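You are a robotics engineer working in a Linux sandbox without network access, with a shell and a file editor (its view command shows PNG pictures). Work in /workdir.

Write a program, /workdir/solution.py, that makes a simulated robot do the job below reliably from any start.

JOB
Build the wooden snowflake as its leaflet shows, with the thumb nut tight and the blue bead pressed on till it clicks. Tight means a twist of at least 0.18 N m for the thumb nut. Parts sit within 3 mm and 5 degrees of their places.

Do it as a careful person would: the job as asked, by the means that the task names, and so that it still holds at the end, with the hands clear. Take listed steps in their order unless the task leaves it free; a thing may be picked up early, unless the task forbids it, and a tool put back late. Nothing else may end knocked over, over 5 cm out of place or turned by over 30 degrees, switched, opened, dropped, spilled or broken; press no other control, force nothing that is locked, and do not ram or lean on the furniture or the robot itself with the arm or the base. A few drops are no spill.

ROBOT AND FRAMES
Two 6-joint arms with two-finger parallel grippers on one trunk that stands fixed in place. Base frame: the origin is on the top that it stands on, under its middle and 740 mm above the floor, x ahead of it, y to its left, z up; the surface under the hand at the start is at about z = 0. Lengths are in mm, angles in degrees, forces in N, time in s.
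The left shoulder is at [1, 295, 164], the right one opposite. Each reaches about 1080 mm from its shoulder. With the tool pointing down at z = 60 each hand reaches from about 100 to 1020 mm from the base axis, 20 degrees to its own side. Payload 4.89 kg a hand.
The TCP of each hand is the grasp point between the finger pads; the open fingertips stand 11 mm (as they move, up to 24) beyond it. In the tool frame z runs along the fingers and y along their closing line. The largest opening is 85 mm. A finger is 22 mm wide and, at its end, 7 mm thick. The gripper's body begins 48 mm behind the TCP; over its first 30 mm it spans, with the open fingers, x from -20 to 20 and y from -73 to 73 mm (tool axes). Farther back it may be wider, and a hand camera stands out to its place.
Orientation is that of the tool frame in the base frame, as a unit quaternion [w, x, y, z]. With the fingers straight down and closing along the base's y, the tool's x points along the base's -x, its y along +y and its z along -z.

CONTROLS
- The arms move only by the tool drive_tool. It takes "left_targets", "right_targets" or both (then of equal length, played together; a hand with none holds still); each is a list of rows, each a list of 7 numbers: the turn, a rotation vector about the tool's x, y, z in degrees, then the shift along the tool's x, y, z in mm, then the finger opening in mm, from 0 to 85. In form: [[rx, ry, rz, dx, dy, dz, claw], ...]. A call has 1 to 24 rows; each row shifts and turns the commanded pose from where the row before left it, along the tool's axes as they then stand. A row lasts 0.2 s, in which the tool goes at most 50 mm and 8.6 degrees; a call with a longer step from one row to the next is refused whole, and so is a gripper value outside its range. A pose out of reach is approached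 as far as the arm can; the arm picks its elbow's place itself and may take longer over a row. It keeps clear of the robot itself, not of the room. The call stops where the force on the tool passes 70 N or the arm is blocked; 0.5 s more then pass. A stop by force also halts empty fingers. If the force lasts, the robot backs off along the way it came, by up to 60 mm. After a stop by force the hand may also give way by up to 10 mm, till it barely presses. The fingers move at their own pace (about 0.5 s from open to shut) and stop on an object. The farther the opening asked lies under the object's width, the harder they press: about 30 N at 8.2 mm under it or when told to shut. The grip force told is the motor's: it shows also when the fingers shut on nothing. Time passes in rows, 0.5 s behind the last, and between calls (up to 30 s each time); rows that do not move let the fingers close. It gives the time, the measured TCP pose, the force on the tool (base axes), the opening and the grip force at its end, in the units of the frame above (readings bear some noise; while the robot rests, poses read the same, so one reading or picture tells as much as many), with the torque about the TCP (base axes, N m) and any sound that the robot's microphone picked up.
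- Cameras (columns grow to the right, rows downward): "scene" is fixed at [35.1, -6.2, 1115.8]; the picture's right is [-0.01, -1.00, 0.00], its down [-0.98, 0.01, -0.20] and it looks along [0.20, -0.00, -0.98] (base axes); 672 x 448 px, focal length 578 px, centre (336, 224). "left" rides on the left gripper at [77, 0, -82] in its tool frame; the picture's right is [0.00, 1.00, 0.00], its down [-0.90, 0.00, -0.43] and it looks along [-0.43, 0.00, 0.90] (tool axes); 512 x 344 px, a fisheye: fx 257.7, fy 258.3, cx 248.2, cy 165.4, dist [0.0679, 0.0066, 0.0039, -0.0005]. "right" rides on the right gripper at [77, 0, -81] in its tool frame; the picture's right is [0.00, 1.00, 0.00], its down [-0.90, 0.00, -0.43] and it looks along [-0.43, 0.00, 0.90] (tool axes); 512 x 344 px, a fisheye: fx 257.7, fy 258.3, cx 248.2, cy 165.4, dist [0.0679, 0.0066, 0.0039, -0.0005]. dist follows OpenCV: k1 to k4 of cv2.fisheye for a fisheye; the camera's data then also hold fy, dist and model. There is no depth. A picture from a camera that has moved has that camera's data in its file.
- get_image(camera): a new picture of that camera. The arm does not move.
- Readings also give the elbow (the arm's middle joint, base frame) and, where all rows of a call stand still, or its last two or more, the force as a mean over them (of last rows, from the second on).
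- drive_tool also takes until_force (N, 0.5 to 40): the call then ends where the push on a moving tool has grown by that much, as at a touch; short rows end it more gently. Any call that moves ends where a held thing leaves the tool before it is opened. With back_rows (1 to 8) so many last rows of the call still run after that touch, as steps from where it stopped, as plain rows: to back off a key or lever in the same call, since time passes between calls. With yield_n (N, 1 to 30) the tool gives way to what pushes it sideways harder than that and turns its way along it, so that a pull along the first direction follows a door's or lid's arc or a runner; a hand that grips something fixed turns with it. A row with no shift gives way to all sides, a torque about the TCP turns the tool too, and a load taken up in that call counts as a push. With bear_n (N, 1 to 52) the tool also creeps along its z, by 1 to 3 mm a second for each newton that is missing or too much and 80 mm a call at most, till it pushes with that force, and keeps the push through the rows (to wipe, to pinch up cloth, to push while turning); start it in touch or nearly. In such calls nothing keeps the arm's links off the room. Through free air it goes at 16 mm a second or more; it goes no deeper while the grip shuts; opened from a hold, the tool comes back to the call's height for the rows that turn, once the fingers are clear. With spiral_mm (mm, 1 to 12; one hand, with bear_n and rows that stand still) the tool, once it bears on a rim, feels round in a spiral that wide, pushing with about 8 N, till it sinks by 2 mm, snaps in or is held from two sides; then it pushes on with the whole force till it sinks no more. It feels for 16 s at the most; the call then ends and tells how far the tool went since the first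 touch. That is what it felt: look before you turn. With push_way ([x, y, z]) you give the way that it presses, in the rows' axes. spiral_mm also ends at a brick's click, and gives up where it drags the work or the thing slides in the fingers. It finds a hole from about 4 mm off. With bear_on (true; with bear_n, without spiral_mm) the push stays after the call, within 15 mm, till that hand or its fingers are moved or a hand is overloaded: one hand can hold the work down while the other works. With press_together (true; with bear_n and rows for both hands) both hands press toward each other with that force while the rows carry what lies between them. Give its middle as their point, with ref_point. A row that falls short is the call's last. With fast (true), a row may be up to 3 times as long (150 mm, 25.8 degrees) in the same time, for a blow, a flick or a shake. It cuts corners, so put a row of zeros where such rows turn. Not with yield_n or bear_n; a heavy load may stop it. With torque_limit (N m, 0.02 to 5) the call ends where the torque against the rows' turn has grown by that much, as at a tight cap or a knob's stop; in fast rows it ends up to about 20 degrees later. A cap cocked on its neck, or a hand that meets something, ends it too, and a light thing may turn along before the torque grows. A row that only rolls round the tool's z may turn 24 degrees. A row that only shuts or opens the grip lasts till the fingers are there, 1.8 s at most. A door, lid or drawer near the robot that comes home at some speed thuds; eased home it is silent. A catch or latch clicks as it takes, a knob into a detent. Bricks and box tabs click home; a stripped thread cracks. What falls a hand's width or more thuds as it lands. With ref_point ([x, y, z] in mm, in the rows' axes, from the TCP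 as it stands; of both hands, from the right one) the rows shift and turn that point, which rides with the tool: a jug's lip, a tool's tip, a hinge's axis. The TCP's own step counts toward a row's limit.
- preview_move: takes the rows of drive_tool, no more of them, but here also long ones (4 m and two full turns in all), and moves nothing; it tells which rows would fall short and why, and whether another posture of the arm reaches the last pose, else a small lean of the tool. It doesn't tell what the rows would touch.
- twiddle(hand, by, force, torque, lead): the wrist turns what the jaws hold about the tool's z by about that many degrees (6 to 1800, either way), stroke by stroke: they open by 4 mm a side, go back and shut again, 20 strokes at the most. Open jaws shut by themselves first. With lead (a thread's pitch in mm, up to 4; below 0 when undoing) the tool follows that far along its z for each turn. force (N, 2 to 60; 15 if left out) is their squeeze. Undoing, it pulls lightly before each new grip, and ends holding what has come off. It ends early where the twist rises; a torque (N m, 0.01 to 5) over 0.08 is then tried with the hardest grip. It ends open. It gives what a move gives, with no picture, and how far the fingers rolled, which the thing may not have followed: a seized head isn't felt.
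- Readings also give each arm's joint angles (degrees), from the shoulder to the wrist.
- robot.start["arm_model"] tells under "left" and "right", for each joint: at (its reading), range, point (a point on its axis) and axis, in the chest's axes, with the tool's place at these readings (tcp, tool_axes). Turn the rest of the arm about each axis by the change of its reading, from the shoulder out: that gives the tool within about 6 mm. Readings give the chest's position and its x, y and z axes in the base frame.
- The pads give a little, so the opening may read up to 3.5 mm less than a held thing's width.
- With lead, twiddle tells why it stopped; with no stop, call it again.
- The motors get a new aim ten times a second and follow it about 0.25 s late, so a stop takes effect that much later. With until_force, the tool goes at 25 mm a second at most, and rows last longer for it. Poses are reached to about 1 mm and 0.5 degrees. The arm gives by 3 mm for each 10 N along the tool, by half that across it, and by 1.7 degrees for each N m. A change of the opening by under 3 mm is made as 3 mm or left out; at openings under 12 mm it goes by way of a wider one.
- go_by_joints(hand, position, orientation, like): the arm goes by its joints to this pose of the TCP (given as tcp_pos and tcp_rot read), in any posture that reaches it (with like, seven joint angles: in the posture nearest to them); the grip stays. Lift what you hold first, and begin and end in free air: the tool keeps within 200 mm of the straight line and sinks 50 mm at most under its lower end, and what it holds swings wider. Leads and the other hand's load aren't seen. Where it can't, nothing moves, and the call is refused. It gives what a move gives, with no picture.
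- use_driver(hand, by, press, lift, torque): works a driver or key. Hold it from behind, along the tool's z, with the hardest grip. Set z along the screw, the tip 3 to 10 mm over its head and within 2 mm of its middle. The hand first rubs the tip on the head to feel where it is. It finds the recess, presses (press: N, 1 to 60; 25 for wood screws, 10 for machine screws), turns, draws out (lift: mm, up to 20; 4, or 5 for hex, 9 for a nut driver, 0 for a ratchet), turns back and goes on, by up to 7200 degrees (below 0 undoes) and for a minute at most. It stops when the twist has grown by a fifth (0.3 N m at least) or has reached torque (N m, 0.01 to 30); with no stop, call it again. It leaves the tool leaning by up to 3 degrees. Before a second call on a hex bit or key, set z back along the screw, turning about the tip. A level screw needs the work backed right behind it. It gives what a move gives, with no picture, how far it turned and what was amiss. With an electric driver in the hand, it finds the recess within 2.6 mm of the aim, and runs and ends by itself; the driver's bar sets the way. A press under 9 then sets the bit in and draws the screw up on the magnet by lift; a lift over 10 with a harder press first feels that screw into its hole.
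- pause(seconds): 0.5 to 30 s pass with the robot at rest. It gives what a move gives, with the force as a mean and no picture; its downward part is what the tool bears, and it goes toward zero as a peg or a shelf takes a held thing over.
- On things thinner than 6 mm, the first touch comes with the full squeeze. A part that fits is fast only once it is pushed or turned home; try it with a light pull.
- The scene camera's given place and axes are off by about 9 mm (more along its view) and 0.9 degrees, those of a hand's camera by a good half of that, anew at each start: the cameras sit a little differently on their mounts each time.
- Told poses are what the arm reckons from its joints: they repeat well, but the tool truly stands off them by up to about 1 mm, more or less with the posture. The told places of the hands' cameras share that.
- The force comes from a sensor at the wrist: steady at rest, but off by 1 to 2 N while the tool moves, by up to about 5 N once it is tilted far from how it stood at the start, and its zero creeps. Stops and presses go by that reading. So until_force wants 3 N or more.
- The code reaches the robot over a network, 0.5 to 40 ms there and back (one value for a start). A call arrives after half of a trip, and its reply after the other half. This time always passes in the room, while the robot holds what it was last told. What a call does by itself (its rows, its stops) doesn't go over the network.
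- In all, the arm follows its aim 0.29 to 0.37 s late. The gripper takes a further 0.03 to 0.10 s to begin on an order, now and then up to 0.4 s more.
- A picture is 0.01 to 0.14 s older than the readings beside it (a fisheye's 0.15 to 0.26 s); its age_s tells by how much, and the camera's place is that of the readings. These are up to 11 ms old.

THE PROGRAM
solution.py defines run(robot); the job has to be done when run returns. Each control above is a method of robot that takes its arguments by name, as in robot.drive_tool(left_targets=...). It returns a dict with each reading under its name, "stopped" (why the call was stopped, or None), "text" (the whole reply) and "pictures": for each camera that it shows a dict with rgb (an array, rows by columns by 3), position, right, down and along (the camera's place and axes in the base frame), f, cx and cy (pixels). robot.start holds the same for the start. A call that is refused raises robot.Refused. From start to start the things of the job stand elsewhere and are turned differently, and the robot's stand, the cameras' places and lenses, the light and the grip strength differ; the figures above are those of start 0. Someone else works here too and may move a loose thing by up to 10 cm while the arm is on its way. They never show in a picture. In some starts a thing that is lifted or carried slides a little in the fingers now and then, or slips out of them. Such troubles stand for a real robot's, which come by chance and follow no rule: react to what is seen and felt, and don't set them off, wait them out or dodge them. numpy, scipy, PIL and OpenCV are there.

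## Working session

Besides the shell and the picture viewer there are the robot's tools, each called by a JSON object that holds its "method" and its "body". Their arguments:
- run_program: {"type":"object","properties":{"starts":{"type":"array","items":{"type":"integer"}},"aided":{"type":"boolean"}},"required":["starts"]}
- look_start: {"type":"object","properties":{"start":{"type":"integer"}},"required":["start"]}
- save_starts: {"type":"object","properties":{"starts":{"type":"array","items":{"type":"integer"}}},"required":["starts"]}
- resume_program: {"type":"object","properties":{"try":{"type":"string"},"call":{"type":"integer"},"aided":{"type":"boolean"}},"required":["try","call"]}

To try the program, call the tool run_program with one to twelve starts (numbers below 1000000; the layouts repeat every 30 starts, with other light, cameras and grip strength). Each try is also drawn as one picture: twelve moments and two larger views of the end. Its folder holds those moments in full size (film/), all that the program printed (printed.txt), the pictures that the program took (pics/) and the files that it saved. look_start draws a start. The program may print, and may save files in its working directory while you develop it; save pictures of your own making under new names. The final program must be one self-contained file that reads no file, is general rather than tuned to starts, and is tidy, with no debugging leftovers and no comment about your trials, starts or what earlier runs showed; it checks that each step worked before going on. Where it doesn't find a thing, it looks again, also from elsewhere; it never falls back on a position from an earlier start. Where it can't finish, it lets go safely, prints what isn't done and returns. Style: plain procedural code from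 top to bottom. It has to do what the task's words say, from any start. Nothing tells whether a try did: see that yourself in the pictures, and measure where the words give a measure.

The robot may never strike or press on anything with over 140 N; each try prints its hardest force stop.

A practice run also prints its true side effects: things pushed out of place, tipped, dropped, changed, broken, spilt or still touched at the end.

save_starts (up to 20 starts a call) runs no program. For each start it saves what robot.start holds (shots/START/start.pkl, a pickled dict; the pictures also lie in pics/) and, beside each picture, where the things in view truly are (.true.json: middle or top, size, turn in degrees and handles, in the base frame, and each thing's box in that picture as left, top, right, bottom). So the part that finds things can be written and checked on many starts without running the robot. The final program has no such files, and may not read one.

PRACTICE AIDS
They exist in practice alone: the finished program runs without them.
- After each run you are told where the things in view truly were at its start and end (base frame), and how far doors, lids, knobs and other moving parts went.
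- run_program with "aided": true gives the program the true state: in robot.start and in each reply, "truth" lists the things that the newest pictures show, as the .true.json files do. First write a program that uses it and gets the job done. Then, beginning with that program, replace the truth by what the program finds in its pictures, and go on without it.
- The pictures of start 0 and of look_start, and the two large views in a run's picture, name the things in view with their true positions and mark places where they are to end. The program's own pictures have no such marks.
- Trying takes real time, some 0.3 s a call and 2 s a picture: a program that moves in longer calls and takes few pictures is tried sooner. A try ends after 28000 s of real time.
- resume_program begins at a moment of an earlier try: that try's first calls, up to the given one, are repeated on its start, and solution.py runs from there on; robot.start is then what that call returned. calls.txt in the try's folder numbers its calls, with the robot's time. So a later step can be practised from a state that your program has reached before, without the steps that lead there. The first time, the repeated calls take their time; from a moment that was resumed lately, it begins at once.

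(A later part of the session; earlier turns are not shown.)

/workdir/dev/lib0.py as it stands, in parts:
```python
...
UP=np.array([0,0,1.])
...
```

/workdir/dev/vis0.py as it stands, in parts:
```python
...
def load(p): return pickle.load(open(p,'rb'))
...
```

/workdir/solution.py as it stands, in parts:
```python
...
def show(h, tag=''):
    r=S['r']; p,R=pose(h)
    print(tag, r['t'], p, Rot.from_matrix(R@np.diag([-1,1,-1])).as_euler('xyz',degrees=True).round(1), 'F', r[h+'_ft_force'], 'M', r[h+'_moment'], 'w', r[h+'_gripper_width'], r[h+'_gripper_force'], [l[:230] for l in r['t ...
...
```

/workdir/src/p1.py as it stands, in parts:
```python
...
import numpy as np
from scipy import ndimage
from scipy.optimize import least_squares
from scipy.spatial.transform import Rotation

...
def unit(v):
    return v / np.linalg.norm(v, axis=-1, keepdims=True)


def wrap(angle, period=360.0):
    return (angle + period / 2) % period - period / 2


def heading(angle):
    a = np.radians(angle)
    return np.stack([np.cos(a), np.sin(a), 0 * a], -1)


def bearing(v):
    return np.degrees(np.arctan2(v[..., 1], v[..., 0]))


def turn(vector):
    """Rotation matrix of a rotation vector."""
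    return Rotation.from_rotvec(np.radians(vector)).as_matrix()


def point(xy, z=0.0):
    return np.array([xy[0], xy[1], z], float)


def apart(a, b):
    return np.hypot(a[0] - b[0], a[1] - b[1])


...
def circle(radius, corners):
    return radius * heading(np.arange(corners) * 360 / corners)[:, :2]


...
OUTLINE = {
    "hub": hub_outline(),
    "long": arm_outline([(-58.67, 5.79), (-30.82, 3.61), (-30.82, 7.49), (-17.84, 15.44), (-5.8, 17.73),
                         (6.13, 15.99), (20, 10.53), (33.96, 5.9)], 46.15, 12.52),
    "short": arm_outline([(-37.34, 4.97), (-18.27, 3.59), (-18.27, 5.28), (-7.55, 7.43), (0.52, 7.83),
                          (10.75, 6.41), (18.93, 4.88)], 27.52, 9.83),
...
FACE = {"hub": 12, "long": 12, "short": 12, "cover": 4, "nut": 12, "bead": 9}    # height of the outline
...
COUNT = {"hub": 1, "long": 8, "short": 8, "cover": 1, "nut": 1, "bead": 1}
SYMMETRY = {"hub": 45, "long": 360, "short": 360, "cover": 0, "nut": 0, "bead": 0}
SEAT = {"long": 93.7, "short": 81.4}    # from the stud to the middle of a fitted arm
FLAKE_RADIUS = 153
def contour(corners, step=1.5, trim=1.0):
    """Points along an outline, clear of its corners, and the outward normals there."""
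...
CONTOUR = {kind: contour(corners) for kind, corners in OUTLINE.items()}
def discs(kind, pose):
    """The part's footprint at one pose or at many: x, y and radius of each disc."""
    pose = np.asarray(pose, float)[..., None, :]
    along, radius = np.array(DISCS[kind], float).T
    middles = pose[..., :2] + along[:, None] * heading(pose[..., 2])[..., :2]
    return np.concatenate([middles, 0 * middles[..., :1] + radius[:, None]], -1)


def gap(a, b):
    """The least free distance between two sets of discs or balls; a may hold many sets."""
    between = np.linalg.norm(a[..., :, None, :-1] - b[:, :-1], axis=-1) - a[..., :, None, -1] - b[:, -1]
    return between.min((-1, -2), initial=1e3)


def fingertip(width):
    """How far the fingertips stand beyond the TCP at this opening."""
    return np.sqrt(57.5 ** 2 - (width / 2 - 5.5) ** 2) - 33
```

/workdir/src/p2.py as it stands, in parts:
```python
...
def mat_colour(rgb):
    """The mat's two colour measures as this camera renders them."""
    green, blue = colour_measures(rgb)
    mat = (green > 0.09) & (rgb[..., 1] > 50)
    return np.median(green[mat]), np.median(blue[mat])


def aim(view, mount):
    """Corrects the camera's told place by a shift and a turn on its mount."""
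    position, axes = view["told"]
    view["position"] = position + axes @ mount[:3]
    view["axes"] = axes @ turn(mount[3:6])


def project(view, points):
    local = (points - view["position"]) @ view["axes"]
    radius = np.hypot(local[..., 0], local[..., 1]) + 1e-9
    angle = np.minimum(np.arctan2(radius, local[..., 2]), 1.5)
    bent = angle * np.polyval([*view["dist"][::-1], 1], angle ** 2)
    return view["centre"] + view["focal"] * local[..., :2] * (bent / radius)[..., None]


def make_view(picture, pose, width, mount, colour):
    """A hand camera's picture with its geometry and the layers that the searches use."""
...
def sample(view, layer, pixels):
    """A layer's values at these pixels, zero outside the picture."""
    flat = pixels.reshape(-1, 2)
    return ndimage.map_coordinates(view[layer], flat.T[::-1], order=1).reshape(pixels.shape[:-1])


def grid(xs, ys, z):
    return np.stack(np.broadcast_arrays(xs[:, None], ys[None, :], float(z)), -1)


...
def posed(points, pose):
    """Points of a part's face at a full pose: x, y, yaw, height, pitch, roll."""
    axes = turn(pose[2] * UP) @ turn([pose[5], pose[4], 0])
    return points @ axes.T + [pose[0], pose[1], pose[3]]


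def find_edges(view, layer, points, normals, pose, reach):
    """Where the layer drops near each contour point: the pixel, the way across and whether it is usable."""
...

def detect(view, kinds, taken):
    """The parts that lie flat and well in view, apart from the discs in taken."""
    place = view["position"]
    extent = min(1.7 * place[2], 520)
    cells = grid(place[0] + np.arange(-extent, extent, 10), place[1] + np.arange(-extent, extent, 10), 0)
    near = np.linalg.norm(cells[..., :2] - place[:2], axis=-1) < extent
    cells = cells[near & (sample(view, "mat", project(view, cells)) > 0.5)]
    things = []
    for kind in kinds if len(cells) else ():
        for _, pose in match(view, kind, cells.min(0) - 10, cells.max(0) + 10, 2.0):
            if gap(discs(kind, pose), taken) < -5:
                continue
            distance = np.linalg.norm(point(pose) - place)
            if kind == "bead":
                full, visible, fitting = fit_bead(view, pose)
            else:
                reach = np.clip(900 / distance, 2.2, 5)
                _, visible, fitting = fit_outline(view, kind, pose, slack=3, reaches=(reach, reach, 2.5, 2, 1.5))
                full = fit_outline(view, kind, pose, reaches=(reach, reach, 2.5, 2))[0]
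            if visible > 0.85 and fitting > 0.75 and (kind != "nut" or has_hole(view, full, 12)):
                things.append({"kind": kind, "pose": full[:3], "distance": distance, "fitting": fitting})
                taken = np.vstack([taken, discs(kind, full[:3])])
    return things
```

View /tmp/m1.png

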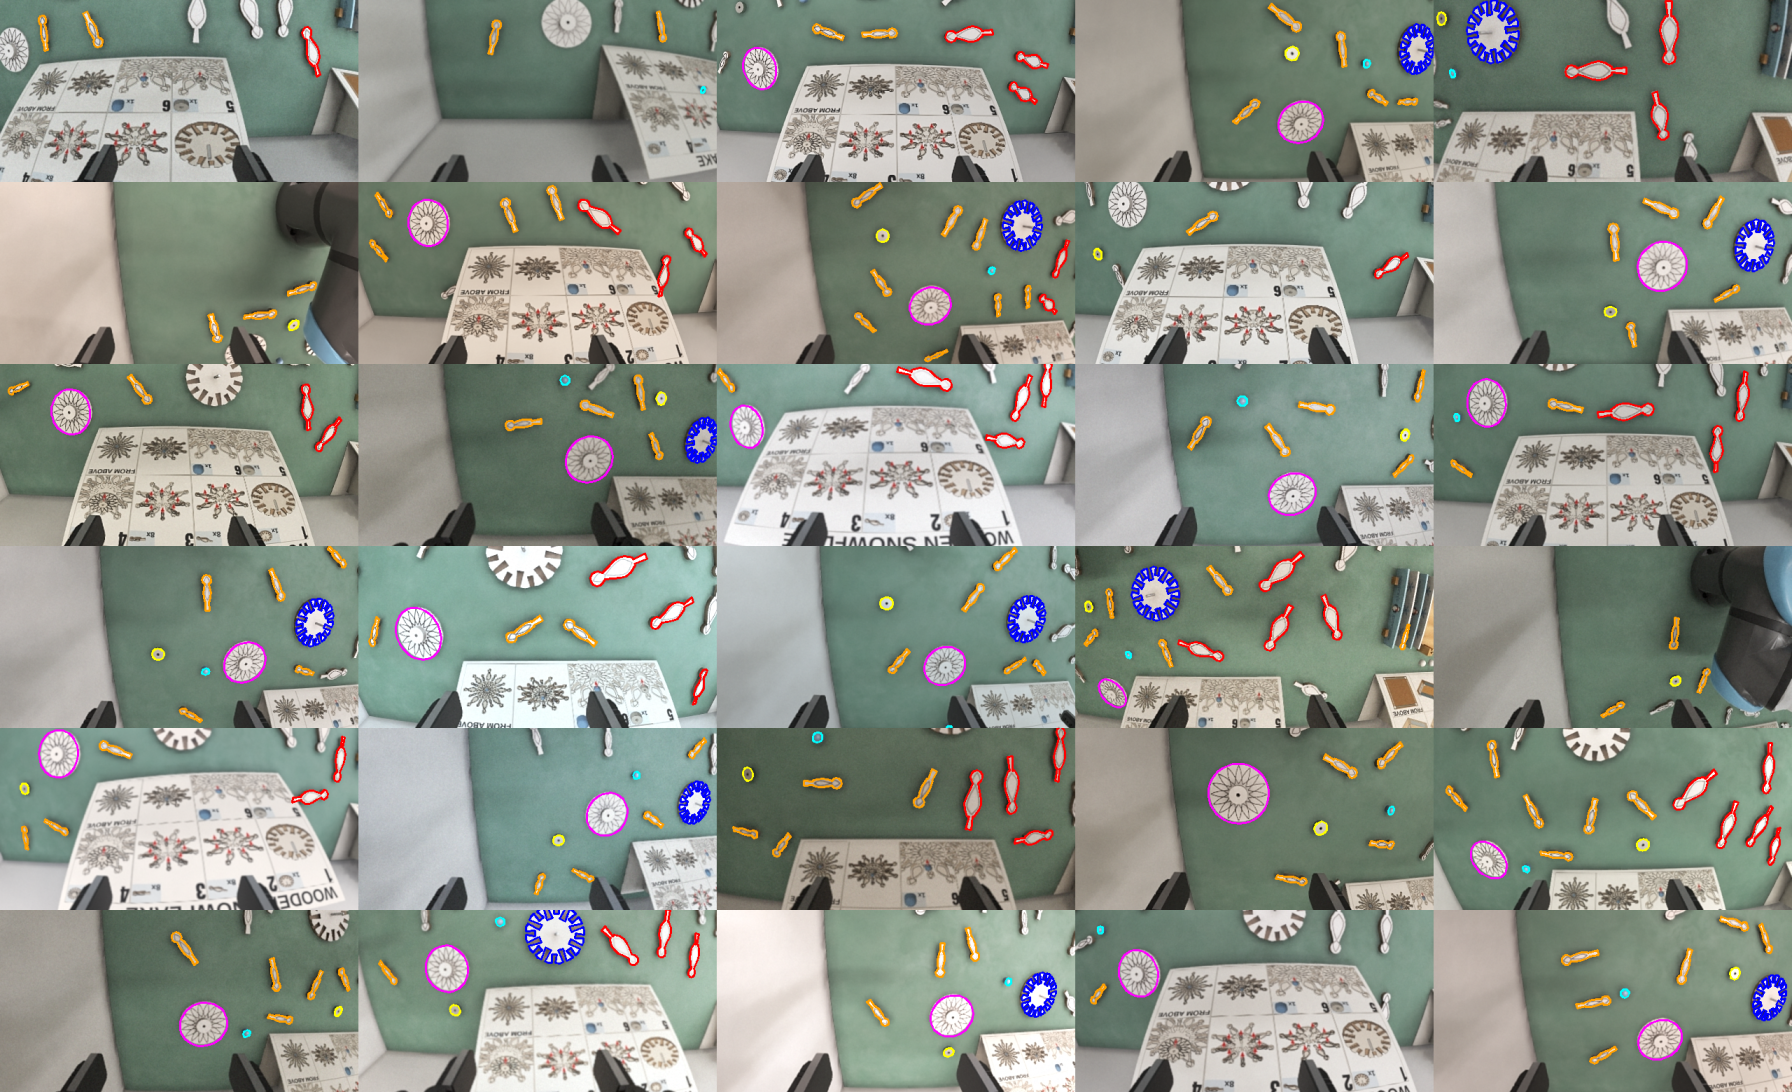

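```bash
cd /workdir/src; python - <<'E'
s=open('p2.py').read()
s=s.replace('''def detect(view, kinds, taken):''','''def lies_on_mat(view, kind, pose):
    points, normals = CONTOUR[kind]
    pixels = project(view, posed(points + 14 * normals, [*pose, 0, 0, 0]))
    return sample(view, "mat", pixels).sum() > 0.5 * sample(view, "clear", pixels).sum()


def detect(view, kinds, taken):''')
s=s.replace("if gap(discs(kind, pose), taken) < -5:","if gap(discs(kind, pose), taken) < -5 or not lies_on_mat(view, kind, pose):")
open('p2.py','w').write(s)
E
cat > p3.py <<'E'
# ---------------------------------------------------------------- the room

HANDS = ("left", "right")
CELL = 10.0
MAP_X, MAP_Y = np.arange(-60, 1000, CELL), np.arange(-1300, 1100, CELL)
MAP = grid(MAP_X, MAP_Y, 0)
LEAFLET_DEPTH, LEAFLET_HEIGHT, LEAFLET_LEAN = 230, 280, 30
MAST = np.array([[0, 0, z, 55] for z in range(0, 171, 34)]
                + [[-0.216 * (z - 170), 0, z, 45] for z in range(200, 900, 40)], float)

state = {}


class Setback(Exception):
    """A step went wrong and may be tried again."""


def other(hand):
    return "right" if hand == "left" else "left"


def update_room():
    """Places the walls where the mat was seen to end, and a leaning leaflet wherever it ends early."""
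    mat = ndimage.binary_opening(state["mat"], np.ones((6, 2)))
    depth = np.where(mat, MAP_X[:, None], MAP_X[0]).max(0)
    back = ndimage.median_filter(depth, 5).max()
    labels, _ = ndimage.label(~ndimage.binary_opening(depth > back - 80, np.ones(3)))
    leaflets = []
    for columns, in ndimage.find_objects(labels):
        fronts = depth[columns][depth[columns] > back - LEAFLET_DEPTH]
        if columns.stop - columns.start > 13:
            front = np.median(fronts) if len(fronts) > 8 else back - LEAFLET_DEPTH
            leaflets.append((front + CELL / 2, MAP_Y[columns][0] - CELL / 2, MAP_Y[columns][-1] + CELL / 2))
    state["room"] = {"back": back + CELL / 2, "right": MAP_Y[mat.any(0)][0] - CELL / 2, "leaflets": leaflets}


def room_gap(balls):
    """How far each ball (x, y, z, radius) keeps from the walls and the leaflets."""
    x, y, z, radius = np.moveaxis(balls, -1, 0)
    room, slope = state["room"], heading(-LEAFLET_LEAN)
    free = np.minimum(room["back"] - x, y - room["right"])
    for front, low, high in room["leaflets"]:
        ahead = np.maximum((front - x) * slope[0] - z * slope[1], z - LEAFLET_HEIGHT)
        beside = np.maximum(low - y, y - high)
        outside = np.hypot(np.maximum(ahead, 0), np.maximum(beside, 0))
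        free = np.minimum(free, outside + np.minimum(np.maximum(ahead, beside), 0))
    return free - radius


# ---------------------------------------------------------------- the arms of the robot

SIDE = {"left": -1.0, "right": 1.0}
JOINT_LOW, JOINT_HIGH = np.array([-165, -90, 12, -60, 15, -171]), np.array([165, 108, 160, 268, 165, 171])


def shoulder(hand):
    return np.array([60, -420 * SIDE[hand], 164.0])


def tool_down(yaw, lean=0.0, way=0.0):
    """Tool axes with the camera on the side opposite yaw, and the wrist leaning towards way."""
    yaw, lean, way = np.broadcast_arrays(yaw, lean, way)
    return turn(lean[..., None] * heading(way + 90.0)) @ turn(yaw[..., None] * UP) @ np.diag([-1.0, 1.0, -1.0])


def wrist_frame(hand, position, along):
    """The wrist's middle, the arm's heading and its plane's normal, and the last but one joint's axis."""
    wrist = position - 242 * along
    out = wrist - shoulder(hand)
    offset = np.arcsin(np.minimum(134 / np.hypot(out[..., 0], out[..., 1]), 1))
    forward = heading(bearing(out) - SIDE[hand] * np.degrees(offset))
    normal = SIDE[hand] * np.cross(UP, forward)
    return wrist, forward, normal, unit(-SIDE[hand] * np.cross(normal, along))


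def wrist_roll(hand, position, axes):
    zero = -wrist_frame(hand, position, axes[..., 2])[3]
    sine = (np.cross(zero, axes[..., 0]) * axes[..., 2]).sum(-1)
    return SIDE[hand] * np.degrees(np.arctan2(sine, (zero * axes[..., 0]).sum(-1)))


def string(start, end, count, radius):
    """Balls strung from start to end."""
    start, end = np.broadcast_arrays(start, end)
    middles = start[..., None, :] + np.linspace(0, 1, count)[:, None] * (end - start)[..., None, :]
    return np.concatenate([middles, 0 * middles[..., :1] + radius], -1)


def pedestal(hand):
    return np.vstack([string(shoulder(hand) - 164 * UP, shoulder(hand) - 100 * UP, 3, 75),
                      string(shoulder(hand) - 60 * UP, shoulder(hand) + 20 * UP, 3, 60)])


def on_tool(position, axes, balls):
    middles = position[..., None, :] + balls[:, :3] @ np.swapaxes(axes, -1, -2)
    return np.concatenate([middles, 0 * middles[..., :1] + balls[:, 3:]], -1)


def arm_shape(hand, position, axes, width):
    """The arm at these poses as balls (upper arm, forearm, wrist, fingers) and its margin to the joints' ends."""
    along = axes[..., 2]
    wrist, forward, normal, axis = wrist_frame(hand, position, along)
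    base, bend = shoulder(hand), wrist - 100 * axis
    out, up = ((bend - base) * forward).sum(-1), bend[..., 2] - base[2]
    elbow = np.arccos(np.clip((out ** 2 + up ** 2 - 425 ** 2 - 392 ** 2) / (2 * 425 * 392), -1, 1))
    lift = np.arctan2(out, up) - np.arctan2(392 * np.sin(elbow), 425 + 392 * np.cos(elbow))
    pitch = (np.arctan2((axis * forward).sum(-1), axis[..., 2]) + np.pi / 2) % (2 * np.pi)
    joints = np.stack([SIDE[hand] * bearing(forward), np.degrees(lift), np.degrees(elbow),
                       np.degrees(lift + elbow + np.pi - pitch), np.degrees(np.arccos((normal * along).sum(-1))),
                       wrist_roll(hand, position, axes)], -1)
    margin = np.minimum(joints - JOINT_LOW, JOINT_HIGH - joints).min(-1)
    margin = np.minimum(4 * margin, np.linalg.norm((wrist - base)[..., :2], axis=-1) - 170)

    top = base + 425 * (np.sin(lift)[..., None] * forward + np.cos(lift)[..., None] * UP)
    upper = np.concatenate([string(base + 70 * normal, base + 150 * normal, 2, 62),
                            string(base + 138 * normal, top + 138 * normal, 8, 53)[..., 1:, :]], -2)
    fore = np.concatenate([string(top + 30 * normal, top + 147 * normal, 3, 56),
                           string(top + 7 * normal, bend - 127 * normal, 9, 41)[..., 1:-1, :]], -2)
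    gripper = np.array([(0, 0, -215, 42), (0, 0, -175, 42), (0, 0, -135, 42), (0, 0, -95, 42), (78, 0, -92, 27),
                        (45, 0, -105, 22), (0, -48, -58, 24), (0, 0, -58, 24), (0, 48, -58, 24)], float)
    distal = np.concatenate([string(bend - 140 * normal, bend, 4, 42), string(bend + 50 * axis, wrist, 2, 42),
                             on_tool(position, axes, gripper)], -2)
    fingers = np.array([(0, side * (width / 2 + y), fingertip(width) - z, radius) for side in (-1, 1)
                        for y, z, radius in ((1, 8, 11), (5, 28, 13), (14, 50, 17))])
    return upper, fore, distal, on_tool(position, axes, fingers), margin


def clearance(hand, position, axes, width=85.0, neighbour=None):
    """What room is left at these poses; below zero the arm does not reach or comes too near something.

    neighbour is the other hand's pose, its parking pose if left out.
    """
    position, axes = np.asarray(position, float), np.asarray(axes)
    upper, fore, distal, fingers, margin = arm_shape(hand, position, axes, width)
    links = np.concatenate([upper, fore, distal], -2)
    lower = np.concatenate([distal, fingers], -2)
    whole = np.concatenate([links, fingers], -2)
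    own = np.linalg.norm(lower[..., :, None, :3] - upper[..., None, :, :3], axis=-1)
    own = (own - lower[..., :, None, 3] - upper[..., None, :, 3]).min((-1, -2))
    beside = arm_shape(other(hand), *(neighbour or state["parking"][other(hand)]), 85.0)[:4]
    return np.minimum.reduce([
        margin, own - 38, gap(distal, pedestal(hand)) - 42, gap(fingers, pedestal(hand)) - 25,
        gap(whole, np.vstack([*beside, pedestal(other(hand))])) - 30, gap(whole, MAST) - 20,
        room_gap(links).min(-1) - 14, room_gap(fingers).min(-1) - 4, (links[..., 2] - links[..., 3]).min(-1) - 25])


def choose_parking():
    """For each hand a high pose that leaves the middle of the table to the other."""
    for hand in HANDS:
        angle, radius = (a.ravel() for a in np.meshgrid(np.arange(-60, 61, 10.0), np.arange(340, 501, 40.0)))
        positions = point(shoulder(hand), 420) + radius[:, None] * heading(-SIDE[hand] * angle)
        axes = tool_down(-SIDE[hand] * angle)
        upper, fore, distal, _, margin = arm_shape(hand, positions, axes, 85.0)
        free = np.minimum(margin, room_gap(np.concatenate([upper, fore, distal], -2)).min(-1) - 20)
        best = np.argmax(5 * np.minimum(free, 15) - np.abs(angle - 30) - np.abs(radius - 420) / 10)
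        state["parking"][hand] = positions[best], axes[best]


E
cat > ../dev/r1.py <<'E'
import sys,glob,json,pickle,time
exec(''.join(open(f'/workdir/src/p{i}.py').read() for i in (1,2,3)))
np.set_printoptions(precision=1,suppress=True,linewidth=170)
def qR(q): return Rotation.from_quat(np.roll(q,-1)).as_matrix()
def setup(i):
    s=pickle.load(open(f'/workdir/shots/{i}/start.pkl','rb'))
    T={}
    for f in glob.glob(f'/workdir/shots/{i}/pics/*.true.json'):
        for t in json.load(open(f)): T[tuple(t['centre'])]=t
    state['mat']=np.zeros(MAP.shape[:2],bool); P={}
    for h in HANDS:
        pic=s['pictures'][h]; P[h]=(np.array(s[h+'_tcp_pos']),qR(s[h+'_tcp_rot']))
        v=make_view(pic,P[h],85,np.zeros(6),mat_colour(pic['rgb']))
        px=project(v,MAP)
        state['mat']|=(sample(v,'mat',px)*sample(v,'clear',px)>0.9)&(np.linalg.norm(MAP-v['position'],axis=-1)<800)
    update_room(); state['parking']={}; choose_parking()
    return s,P,[dict(kind=[k for k in OUTLINE if k in x['name']][0],pose=np.array([*x['centre'][:2],x['yaw']])) for x in T.values()]
if __name__=='__main__':
  for i in range(30):
    s,P,T=setup(i); r=state['room']
    print(i,r['back'],r['right'],np.array(r['leaflets']).astype(int).tolist(),[round(float(clearance(h,*P[h],neighbour=P[other(h)]))) for h in HANDS],state['parking']['right'][0].round(),round(float(clearance('right',*state['parking']['right']))),[t['pose'][:2] for t in T if t['kind']=='hub'])
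E
cd ..; python dev/r1.py
```

```text
Traceback (most recent call last):
  File "/workdir/dev/r1.py", line 20, in <module>
    s,P,T=setup(i); r=state['room']
          ~~~~~^^^
  File "/workdir/dev/r1.py", line 9, in setup
    for t in json.load(open(f)): T[tuple(t['centre'])]=t
                                         ~^^^^^^^^^^
TypeError: string indices must be integers, not 'str'
```

```bash
cd /workdir; sed -i "s/for t in json.load(open(f)): /for t in json.load(open(f))['things']: /" dev/r1.py; python dev/r1.py
```

```text
0 745.0 -545.0 [[515, -1305, -535], [535, -135, 445], [515, 575, 1095]] [77, 34] [ 513. -340.  420.] 22 [array([204.,  95.])]
1 755.0 -775.0 [[525, -1305, -725], [545, -355, 175], [545, 325, 1095]] [77, 77] [ 424. -630.  420.] 65 [array([ 290., -103.])]
2 735.0 -585.0 [[505, -1305, -585], [545, -235, 275], [505, 495, 1095]] [77, 26] [ 474. -347.  420.] 58 [array([405.,  18.])]
3 745.0 -535.0 [[515, -1305, -525], [545, -175, 385], [515, 565, 1095]] [77, 6] [ 455. -276.  420.] 60 [array([324.,  77.])]
4 695.0 -545.0 [[465, -1305, -545], [495, -145, 345], [465, 575, 1095]] [77, 77] [ 513. -340.  420.] 22 [array([409.,  58.])]
5 745.0 -595.0 [[515, -1305, -525], [545, -205, 285], [515, 505, 1095]] [77, 58] [ 440. -420.  420.] 23 [array([409., 119.])]
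6 745.0 -585.0 [[515, -1305, -585], [545, -235, 315], [515, 515, 1095]] [77, 32] [ 474. -347.  420.] 58 [array([430.,  18.])]
7 755.0 -645.0 [[525, -1305, -645], [545, -325, 295], [525, 495, 1095]] [77, 37] [ 474. -493.  420.] 21 [array([200., -46.])]
8 735.0 -585.0 [[505, -1305, -585], [545, -235, 385], [505, 525, 1095]] [77, 26] [ 474. -347.  420.] 58 [array([236., -54.])]
9 745.0 -685.0 [[515, -1305, -685], [535, -395, 175], [515, 415, 1095]] [77, 26] [ 417. -550.  420.] 38 [array([ 338., -102.])]
10 735.0 -995.0 [[505, -1305, -995], [545, -705, -175], [545, 105, 1095]] [77, 21] [ 424. -630.  420.] 77 [array([ 427., -397.])]
11 745.0 -685.0 [[515, -1305, -685], [545, -385, 215], [515, 405, 1095]] [77, 32] [ 417. -550.  420.] 38 [array([250., -90.])]
12 745.0 -675.0 [[515, -1305, -645], [535, -325, 195], [515, 415, 1095]] [77, 77] [ 417. -550.  420.] 28 [array([249., -87.])]
13 755.0 -795.0 [[635, -1305, -645], [555, -555, 155], [525, 345, 1095]] [77, 40] [ 424. -630.  420.] 77 [array([ 463., -185.])]
14 755.0 -595.0 [[525, -1305, -595], [555, -245, 365], [525, 545, 1095]] [77, 16] [ 440. -420.  420.] 23 [array([362.,  25.])]
15 745.0 -595.0 [[515, -1305, -595], [555, -185, 295], [545, 515, 1095]] [77, 68] [ 440. -420.  420.] 23 [array([362.,  52.])]
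16 745.0 -585.0 [[515, -1305, -585], [555, -275, 325], [515, 525, 1095]] [77, -3] [ 474. -347.  420.] 58 [array([343., -27.])]
17 745.0 -785.0 [[615, -1305, -555], [555, -525, 55], [555, 335, 1095]] [77, 13] [ 424. -630.  420.] 75 [array([ 374., -259.])]
18 745.0 -545.0 [[515, -1305, -545], [545, -135, 395], [515, 565, 1095]] [77, 34] [ 513. -340.  420.] 22 [array([258., -16.])]
19 735.0 -685.0 [[505, -1305, -615], [545, -295, 195], [505, 415, 1095]] [77, 77] [ 417. -550.  420.] 38 [array([372., -85.])]
20 745.0 -545.0 [[515, -1305, -545], [545, -185, 365], [515, 555, 1095]] [77, 20] [ 513. -340.  420.] 22 [array([435., 122.])]
21 695.0 -575.0 [[465, -1305, -555], [495, -255, 325], [465, 515, 1095]] [77, 18] [ 474. -347.  420.] 48 [array([310., 121.])]
22 745.0 -585.0 [[515, -1305, -585], [555, -235, 315], [515, 505, 1095]] [77, 22] [ 474. -347.  420.] 58 [array([349., -66.])]
23 745.0 -595.0 [[515, -1305, -595], [555, -255, 335], [515, 525, 1095]] [77, 33] [ 440. -420.  420.] 23 [array([346., -66.])]
24 745.0 -795.0 [[515, -1305, -795], [545, -415, 45], [545, 315, 1095]] [61, 32] [ 424. -630.  420.] 77 [array([ 323., -279.])]
25 745.0 -595.0 [[515, -1305, -585], [625, -265, 455], [515, 525, 1095]] [77, 13] [ 440. -420.  420.] 23 [array([398.,  28.])]
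26 745.0 -585.0 [[515, -1305, -585], [545, -245, 325], [515, 535, 1095]] [77, 23] [ 474. -347.  420.] 58 [array([284.,  96.])]
27 735.0 -595.0 [[505, -1305, -585], [545, -285, 375], [505, 505, 1095]] [77, 12] [ 440. -420.  420.] 23 [array([237., -77.])]
28 685.0 -585.0 [[455, -1305, -585], [485, -225, 365], [455, 515, 1095]] [77, 23] [ 474. -347.  420.] 58 [array([373., -33.])]
29 745.0 -585.0 [[515, -1305, -585], [525, -235, 375], [515, 505, 1095]] [77, 34] [ 474. -347.  420.] 58 [array([412.,  36.])]
```

```bash
cd /workdir/src; python - <<'E'
s=open('p1.py').read()
s=s.replace('''    between = np.linalg.norm(a[..., :, None, :-1] - b[:, :-1], axis=-1) - a[..., :, None, -1] - b[:, -1]
    return between.min((-1, -2), initial=1e3)
''','''    p, q = a[..., :-1], b[..., :-1]
    squares = (p * p).sum(-1)[..., :, None] + (q * q).sum(-1)[..., None, :] - 2 * p @ np.swapaxes(q, -1, -2)
    between = np.sqrt(np.abs(squares)) - a[..., :, None, -1] - b[..., None, :, -1]
    return between.min((-1, -2), initial=1e3)
''').replace("between two sets of discs or balls; a may hold many sets.","between two sets of discs or balls, or between many such sets.")
s=s.replace('''    return Rotation.from_rotvec(np.radians(vector)).as_matrix()''','''    flat = np.radians(vector).reshape(-1, 3)
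    return Rotation.from_rotvec(flat).as_matrix().reshape(*np.shape(vector), 3)''')
s=s.replace('''def point(xy, z=0.0):
    return np.array([xy[0], xy[1], z], float)
''','''def turn_between(a, b):
    """The rotation vector, in a's own axes, that takes the axes a to b."""
    return np.degrees(Rotation.from_matrix(np.swapaxes(a, -1, -2) @ b).as_rotvec())


def point(xy, z=0.0):
    return np.asarray(xy, float)[..., :2] @ np.eye(2, 3) + z * UP
''')
s=s.replace('''    return np.hypot(a[0] - b[0], a[1] - b[1])''','''    return np.linalg.norm(point(a) - point(b), axis=-1)''')
open('p1.py','w').write(s)
s=open('p3.py').read()
s=s.replace('''            front = np.median(fronts) if len(fronts) > 8 else back - LEAFLET_DEPTH
''','''            front = min(np.percentile(fronts, 40), back - 180) if len(fronts) > 8 else back - LEAFLET_DEPTH
''')
a=s.index('def clearance('); b=s.index('def choose_parking')
s=s[:a]+'''def clearance(hand, position, axes, width=85.0, neighbour=None, load=NOTHING):
    """What room is left at these poses; below zero the arm does not reach or comes too near something.

    neighbour is the other hand's pose, its parking pose if left out; load is balls in the tool's frame.
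    """
    upper, fore, distal, fingers, margin = arm_shape(hand, position, axes, width)
    fingers = np.concatenate([fingers, on_tool(position, axes, load)], -2)
    links = np.concatenate([upper, fore, distal], -2)
    whole = np.concatenate([links, fingers], -2)
    beside = arm_shape(other(hand), *(neighbour or state["parking"][other(hand)]), 85.0)[:4]
    return np.minimum.reduce([
        margin, gap(distal, upper) - 38, gap(fingers, upper) - 25,
        gap(distal, pedestal(hand)) - 42, gap(fingers, pedestal(hand)) - 15,
        gap(whole, np.vstack([*beside, pedestal(other(hand))])) - 25, gap(whole, MAST) - 20,
        room_gap(links).min(-1) - 14, room_gap(fingers).min(-1) - 3, (links[..., 2] - links[..., 3]).min(-1) - 22])


'''+s[b:]
s=s.replace('''

def shoulder(hand):''','''NOTHING = np.zeros((0, 4))


def shoulder(hand):''').replace("171])\nNOTHING","171])\nNOTHING")
s=s.replace('''    return turn(lean[..., None] * heading(way + 90.0)) @ turn(yaw[..., None] * UP) @ np.diag([-1.0, 1.0, -1.0])''','''    return turn(lean[..., None] * heading(way + 90.0)) @ turn(yaw[..., None] * UP) * [-1, 1, -1]''')
open('p3.py','w').write(s)
E
cat > p5.py <<'E'
# ---------------------------------------------------------------- choosing grips and places

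# Where a part may be taken: along its axis, how wide it is there, how high the fingertips stay,
# and the turns of the tool against the part. The first of each kind, unturned, is the one to fit it with.
GRIPS = {
    "hub": [(0, 6, 28, range(0, 360, 20))],
    "long": [(-5.8, 35.5, 1.5, (0, 180)), (46, 24.5, 1.5, (0, 180)), (-44, 10, 1.5, (0, 180))],
    "short": [(27.5, 19.5, 2.0, (0, 180)), (0, 15.6, 1.5, (0, 180)), (-28, 9, 1.5, (0, 180)),
              (0, 74.7, 1.5, (90, 270))],
    "cover": [(0, 34, 6.0, range(0, 360, 20))],
    "nut": [(0, 27.5, 2.5, range(0, 360, 20))],
    "bead": [(0, 18, 1.5, range(0, 360, 20))],
}
SQUEEZE = 9.0


def grip_choices(kind, upright):
    """Grips as tool poses in the part's own frame, with the opening to come in with and a cost."""
    choices = []
    for number, (along, width, floor, turns) in enumerate(GRIPS[kind]):
        sideways = (0, -14, 14) if width < 20 and not SYMMETRY[kind] == 45 else (0,)
        for twist, lean, tilt, play in itertools.product(turns, (0, -15, 15, -30, 30, -42, 42), sideways, (14, 7)):
            fitting = lean == tilt == 0 and (SYMMETRY[kind] != 360 or number == twist == 0)
            if (upright and not fitting) or width + play > 85 or (kind == "bead" and tilt):
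                continue
            axes = tool_down(twist) @ turn([0, lean, 0]) @ turn([tilt, 0, 0])
            drop = np.abs(axes[2]) @ [11, (width + play) / 2 + 7 * bool(tilt), 0]
            tips = np.array([along, 0, floor + drop])
            choices.append({"position": tips - fingertip(width) * axes[:, 2], "axes": axes, "width": width,
                            "open": width + play, "fitting": fitting,
                            "cost": abs(lean) * 4 + abs(tilt) * 25 + 40 * number + 60 * (play < 10)})
    return choices


def grip_pose(grip, pose):
    """The hand's pose for a grip on a part at this pose, or at many."""
    pose = np.asarray(pose, float)
    spin = turn(pose[..., 2:3] * UP)
    return point(pose) + spin @ grip["position"], spin @ grip["axes"]


def finger_discs(position, axes, width):
    """Where the fingers come down, as far up as they can meet a part."""
    balls = np.array([(x, side * (width / 2 + 4), fingertip(width) - z, 4.5)
                      for side in (-1, 1) for x in (-7.5, 0, 7.5) for z in (0, 14)])
    return on_tool(position, axes, balls)[..., [0, 1, 3]]


def grip_room(hand, grip, pose, others):
    """The least room left while the hand comes down on a part at this pose."""
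    position, axes = grip_pose(grip, pose)
    return np.minimum.reduce([clearance(hand, position, axes, grip["open"]),
                              clearance(hand, position + 40 * UP, axes, grip["open"]),
                              gap(finger_discs(position, axes, grip["open"]), others) - 2])


E
cat > ../dev/r2.py <<'E'
import sys; sys.path.insert(0,'/workdir/dev')
exec(open('/workdir/dev/r1.py').read().split("if __name__")[0]); exec(open('/workdir/src/p5.py').read())
OTH=pickle.load(open('/tmp/other.pkl','rb'))
def full(i):
    s,P,T=setup(i)
    for o in OTH:
        if o[0]==i and o[3][1]<state['room']['right']+1080 and not (o[2]=='bead' and o[3][0]>560 and room_gap(np.array([*o[3][:2],0,0]))<0) and not any(apart(o[3],t['pose'])<40 for t in T): T.append(dict(kind=o[2],pose=np.array(o[3])))
    for t in T: state['mat']|=apart(MAP,t['pose'])<(45 if t['kind']!='cover' else 70)
    r=state['room']; L=r['leaflets'][1]; y0,y1=L[1],L[2]
    if y1-y0>490:
        c=np.clip(r['right']+630,y0+240,y1-240); y0,y1=c-240,c+240
    r['leaflets']=[(r['back']-195,y0,y1),(r['back']-195,r['right']+1110,1500)]
    return T
if __name__=='__main__':
  import collections; C=collections.Counter()
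  for i in range(30):
    T=full(i); out=[]
    for t in T:
        others=np.vstack([discs(o['kind'],o['pose']) for o in T if o is not t])
        best=None
        for g in sorted(grip_choices(t['kind'],False),key=lambda g:g['cost']+1000*(not g['fitting'])):
            ok=[h for h in HANDS if grip_room(h,g,t['pose'],others)>0]
            if ok: best=g; break
        tag='none' if best is None else 'fit' if best['fitting'] else 'c%d'%(best['cost']//100)
        C[tag]+=1
        if best is None or best['cost']>=300: out.append((t['kind'],t['pose'].astype(int).tolist(),tag))
    print(i,len(T),out)
  print(C)
E
cd ..; python dev/v1.py; time python dev/r2.py
```

```text
74.92420649528503 278 [[ 1.63  0.04  0.91]
 [ 6.7   0.36  0.98]
 [15.74  0.9   1.  ]
 [19.92  1.56  1.  ]] 0
7 [(4, 'right', 'hub', 497), (6, 'left', 'hub', 330), (10, 'left', 'hub', 519), (13, 'left', 'hub', 335), (18, 'right', 'hub', 510), (19, 'right', 'hub', 504), (24, 'left', 'hub', 448)]
Counter({'cover': 45, 'bead': 39, 'nut': 33, 'short': 22})
0 20 [('short', [126, -282, 117], 'c3')]
1 20 []
2 20 []
3 19 []
4 18 []
5 19 []
6 19 []
7 19 []
8 19 [('short', [191, -446, 128], 'c3')]
9 19 []
10 19 []
11 18 []
12 19 []
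13 16 []
14 18 []
15 17 []
16 19 []
17 19 [('short', [226, -400, 106], 'c3')]
18 20 [('long', [614, 364, -175], 'none')]
19 19 [('short', [227, -406, 114], 'c3')]
20 19 []
21 19 [('short', [374, -520, 144], 'c3')]
22 19 [('short', [175, -425, 110], 'c3')]
23 19 []
24 20 []
25 20 []
26 19 []
27 20 []
28 20 []
29 19 []
Counter({'fit': 424, 'c0': 82, 'c1': 48, 'c2': 9, 'c3': 6, 'none': 1})
real	0m17.284s
user	0m17.288s
sys	0m0.192s
```

```bash
cd /workdir/src; python - <<'E'
s=open('p2.py').read()
s=s.replace('''    points, normals = CONTOUR[kind]
    pixels = project(view, posed(points + 14 * normals, [*pose, 0, 0, 0]))
''','''    points = CONTOUR[kind][0]
    pixels = project(view, posed(points + (70 - np.linalg.norm(points, axis=1, keepdims=True) if kind == "hub" else 14)
                                 * unit(points), [*pose, 0, 0, 0]))
''' if 0 else '''    hull = cv2.convexHull(OUTLINE[kind].astype(np.float32))[:, 0]
    points, normals = contour(hull, 5)
    pixels = project(view, posed(points + 14 * normals, [*pose, 0, 0, 0]))
''')
open('p2.py','w').write(s)
s=open('p1.py').read()
s=s.replace("import ndimage\n","import ndimage\n").replace("from scipy.spatial.transform","from scipy.sparse.csgraph import dijkstra\nfrom scipy.spatial.transform")
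open('p1.py','w').write(s)
E
cat > p4.py <<'E'
# ---------------------------------------------------------------- moving

CARRY = 30.0    # how far above the table a part is carried


def reading(hand, name):
    return np.array(state["reply"][f"{hand}_{name}"], float)


def measured(hand):
    return reading(hand, "tcp_pos"), Rotation.from_quat(np.roll(reading(hand, "tcp_rot"), -1)).as_matrix()


def opening(hand):
    return min(float(reading(hand, "gripper_width")), 85.0)


def pause(seconds=0.5):
    state["reply"] = state["robot"].pause(seconds=seconds)


def drive(hand, poses, width=None, **options):
    """Takes the hand through these poses, a row for each, and tells whether it got to the last."""
    if width is not None:
        state["width"][hand] = float(np.clip(width, 0, 85))
    rows, last = [], state["aim"][hand]
    for pose in poses:
        rows.append([*turn_between(last[1], pose[1]), *((pose[0] - last[0]) @ last[1]), state["width"][hand]])
        last = pose
    for first in range(0, len(rows), 24):
        targets = {f"{hand}_targets": np.array(rows[first:first + 24]).tolist()}
        reply = state["reply"] = state["robot"].drive_tool(**targets, **options)
        if reply["stopped"] or "out of reach" in reply["text"]:
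            state["aim"][hand] = measured(hand)
            return False
    state["aim"][hand] = last
    return True


def glide(hand, pose, width=None, step=40.0, **options):
    """A straight move."""
    position, axes = state["aim"][hand]
    offset, rotation = pose[0] - position, turn_between(axes, pose[1])
    count = int(max(np.linalg.norm(offset) / step, np.linalg.norm(rotation) / 8)) + 1
    shares = np.arange(1, count + 1) / count
    return drive(hand, [(position + s * offset, axes @ turn(s * rotation)) for s in shares], width, **options)


def shift(hand, offset, width=None, **options):
    position, axes = state["aim"][hand]
    return glide(hand, (position + offset, axes), width, **options)


def set_fingers(hand, width):
    return shift(hand, 0 * UP, width)


def lower_to(hand, height, force):
    """Goes straight down to this height; tells whether it got there without being resisted."""
    return shift(hand, (height - measured(hand)[0][2]) * UP, step=3.0, until_force=force)


def settle(hand, pose, width=None, tolerance=0.8):
    """A straight move, trimmed by the hand's readings."""
    arrived = glide(hand, pose, width)
    for _ in range(3):
        if not arrived:
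            raise Setback("the hand was stopped short")
        position, axes = measured(hand)
        offset, rotation = pose[0] - position, turn_between(axes, pose[1])
        if np.abs(offset).max() < tolerance and np.abs(rotation).max() < 0.6:
            return
        arrived = glide(hand, (state["aim"][hand][0] + offset, state["aim"][hand][1] @ turn(rotation)))


def as_config(hand, pose):
    """A pose as position, lean and wrist roll, scaled alike; straight lines in these never wind the wrist up."""
    position, axes = pose
    swing = np.cross(axes[:, 2], UP)
    swing *= np.degrees(np.arccos(np.clip(-axes[2, 2], -1, 1))) / (np.linalg.norm(swing) + 1e-12)
    yaw = bearing(-turn(-swing) @ axes[:, 0])
    roll = wrist_roll(hand, position, axes)
    roll += wrap(SIDE[hand] * (bearing(wrist_frame(hand, position, -UP)[1]) - yaw) - roll)
    return np.array([*position, *(4 * turn(-yaw * UP) @ swing)[:2], 2 * roll])


def as_poses(hand, configs):
    positions = configs[..., :3]
    yaw = bearing(wrist_frame(hand, positions, -UP)[1]) - SIDE[hand] * configs[..., 5] / 2
    return positions, turn(yaw[..., None] * UP) @ turn(point(configs[..., 3:5]) / 4) * [-1, 1, -1]


def load_balls(hand):
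    """What the hand holds, as balls in the tool's frame."""
    held = state["held"]
    if not held or held["hand"] != hand:
        return NOTHING
    flat = discs(held["kind"], (0, 0, 0))
    if len(flat) == 1 and flat[0, 2] > 20:
        flat = np.c_[circle(flat[0, 2] - 12, 10), np.full(10, 14)]
    return np.c_[(point(flat, 6) - held["position"]) @ held["axes"], flat[:, 2]]


def travel_room(hand, configs, width):
    """The clearance on a way through the air, which also keeps above the parts and away from the stud."""
    positions, axes = as_poses(hand, configs)
    load = load_balls(hand)
    fingers = arm_shape(hand, positions, axes, width)[3]
    low = np.concatenate([fingers, on_tool(positions, axes, load)], -2)
    studs = np.array([[*hub["pose"][:2], 42, 12] for hub in things("hub")]).reshape(-1, 4)
    return np.minimum.reduce([clearance(hand, positions, axes, width, state["aim"][other(hand)], load),
                              low[..., 2].min(-1) - CARRY - 1, gap(low, studs)])


def plan(hand, goal, width):
    """The corners of a free way to the goal. It may begin and end in a tight spot, but not linger there."""
    ends = np.array([as_config(hand, state["aim"][hand]), as_config(hand, goal)])
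    tight = np.minimum(travel_room(hand, ends, width), 0) - 2

    def free(a, b):
        line = np.linspace(a, b, int(np.linalg.norm(b - a) / 14) + 2)
        least = tight + 0.15 * np.linalg.norm(line[:, None] - ends, axis=-1)
        return np.all(travel_room(hand, line, width) >= np.minimum(least.min(1), -2))

    if free(*ends):
        return ends
    rng = state["random"]
    for spread in (90, 220):
        vias = ends[0] + np.clip(rng.uniform(-0.2, 1.2, (260, 1)), 0, 1) * (ends[1] - ends[0])
        scale = spread * rng.uniform(0.2, 1.5, (260, 1))
        vias += scale * rng.normal(size=vias.shape) * [1, 1, 0, 0.2, 0.2, 0.4]
        vias[:, 2] += rng.exponential(scale[:, 0]) * (rng.random(260) < 0.6)
        nodes = np.vstack([ends, vias[travel_room(hand, vias, width) > 3][:130]])
        cost = np.linalg.norm(nodes[:, None] - nodes, axis=-1) + 20
        cost += np.abs(nodes[:, None, 2] - nodes[:, 2]) * (4 if state["held"] else 0)
        checked = set()
        while len(checked) < 900:
            before = dijkstra(cost, indices=1, return_predecessors=True)[1]
            way = [0]
            while way[-1] > 1 or len(way) == 1:
                way.append(before[way[-1]])
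            if way[-1] < 0:
                break
            for a, b in zip(way, way[1:]):
                if (a, b) not in checked:
                    checked |= {(a, b), (b, a)}
                    if not free(nodes[a], nodes[b]):
                        cost[a, b] = cost[b, a] = 0
                        break
            else:
                return nodes[way]
    raise Setback(f"no free way for the {hand} hand")


def follow(hand, goal, width):
    widest = opening(hand) if width is None else max(opening(hand), width)
    corners, poses = plan(hand, goal, widest), []
    for a, b in zip(corners, corners[1:]):
        axes = as_poses(hand, np.linspace(a, b, 61))[1]
        turning = 60 * np.linalg.norm(turn_between(axes[:-1], axes[1:]), axis=1).max()
        count = int(max(np.linalg.norm((b - a)[:3]) / 45, turning / 8)) + 1
        poses += zip(*as_poses(hand, np.linspace(a, b, count + 1)[1:]))
    if not drive(hand, poses, width):
        raise Setback(f"the {hand} hand was stopped on its way")
    position, axes = measured(hand)
    if np.abs(position - goal[0]).max() > 1.2 or np.abs(turn_between(axes, goal[1])).max() > 0.7:
        state["aim"][hand] = position, axes


def park(hand):
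    if np.linalg.norm(state["aim"][hand][0] - state["parking"][hand][0]) > 15:
        follow(hand, state["parking"][hand], None)


def travel(hand, goal, width=None):
    """Takes the hand through the air to the goal, with the other hand parked."""
    park(other(hand))
    follow(hand, goal, width)


def effort(hand, positions, axes):
    """A rough cost of getting the hand to these poses."""
    position, now = state["aim"][hand]
    rolling = np.abs(wrist_roll(hand, positions, axes) - wrist_roll(hand, position, now))
    swapping = np.linalg.norm(state["aim"][other(hand)][0] - state["parking"][other(hand)][0]) > 15
    return np.maximum(np.linalg.norm(positions - position, axis=-1) / 4, 1.2 * rolling) + 200 * swapping


# ---------------------------------------------------------------- keeping track of the parts

def things(*kinds):
    return [thing for thing in state["things"] if thing["kind"] in kinds]


def hub_pose():
    return things("hub")[0]["pose"]


def pocket_kind(pocket):
    return "short" if pocket % 2 else "long"


def pocket_pose(hub, pocket, out=0.0):
    """Where the arm of this pocket lies, or would lie if drawn out by so much."""
    yaw = hub[..., 2] + 22.5 * pocket
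    return point(hub) + (SEAT[pocket_kind(pocket)] + out) * heading(yaw) + yaw[..., None] * UP


def footprint(thing):
    arms = state["filled"] if thing["kind"] == "hub" else ()
    return np.vstack([discs(thing["kind"], thing["pose"])]
                     + [discs(pocket_kind(k), pocket_pose(thing["pose"], k)) for k in arms])


def footprints(but=None):
    return np.vstack([np.zeros((0, 3))] + [footprint(thing) for thing in state["things"] if thing is not but])


def forget(thing, reach=150):
    """Strikes a part from the list; its surroundings are then worth a look."""
    state["things"] = [t for t in state["things"] if t is not thing]
    state["wanted"][apart(MAP, thing["pose"]) < reach] = 6.0


def look(hand):
    pause()
    picture = state["robot"].get_image(camera=hand)["pictures"][hand]
    view = make_view(picture, measured(hand), opening(hand), state["mount"][hand], state["colour"][hand])
    return {**view, "hand": hand}


def observe(view):
    """Brings the map and the list of loose parts up to date; returns the parts seen."""
    pixels, distance = project(view, MAP), np.linalg.norm(MAP - view["position"], axis=-1)
    clear = sample(view, "clear", pixels) > 0.99
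    mat = clear & (sample(view, "mat", pixels) > 0.9)
    state["mat"] |= mat & (distance < 800)
    update_room()

    for thing in state["things"]:
        along = point(discs(thing["kind"], thing["pose"]), FACE[thing["kind"]])
        spots = project(view, along[:, None] + point(circle(4, 4)))
        bare = sample(view, "mat", spots) * sample(view, "clear", spots)
        if bare.mean() > 0.7 and np.linalg.norm(along[0] - view["position"]) < 1.3 * thing["distance"] + 150:
            forget(thing)

    built = things("hub") if state["filled"] else []
    kinds = [kind for kind in COUNT if state["loose"][kind]]
    seen = detect(view, kinds, np.vstack([np.zeros((0, 3))] + [footprint(hub) for hub in built]))
    for new in seen:
        rivals = [t for t in state["things"] if gap(footprint(t), footprint(new)) < -3
                  or (t["kind"] == new["kind"] and apart(t["pose"], new["pose"]) < 25)]
        if not any(t["kind"] == new["kind"] and t["distance"] < 0.7 * new["distance"]
                   and apart(t["pose"], new["pose"]) < 5 for t in rivals):
            state["things"] = [t for t in state["things"] if not any(t is r for r in rivals)] + [new]

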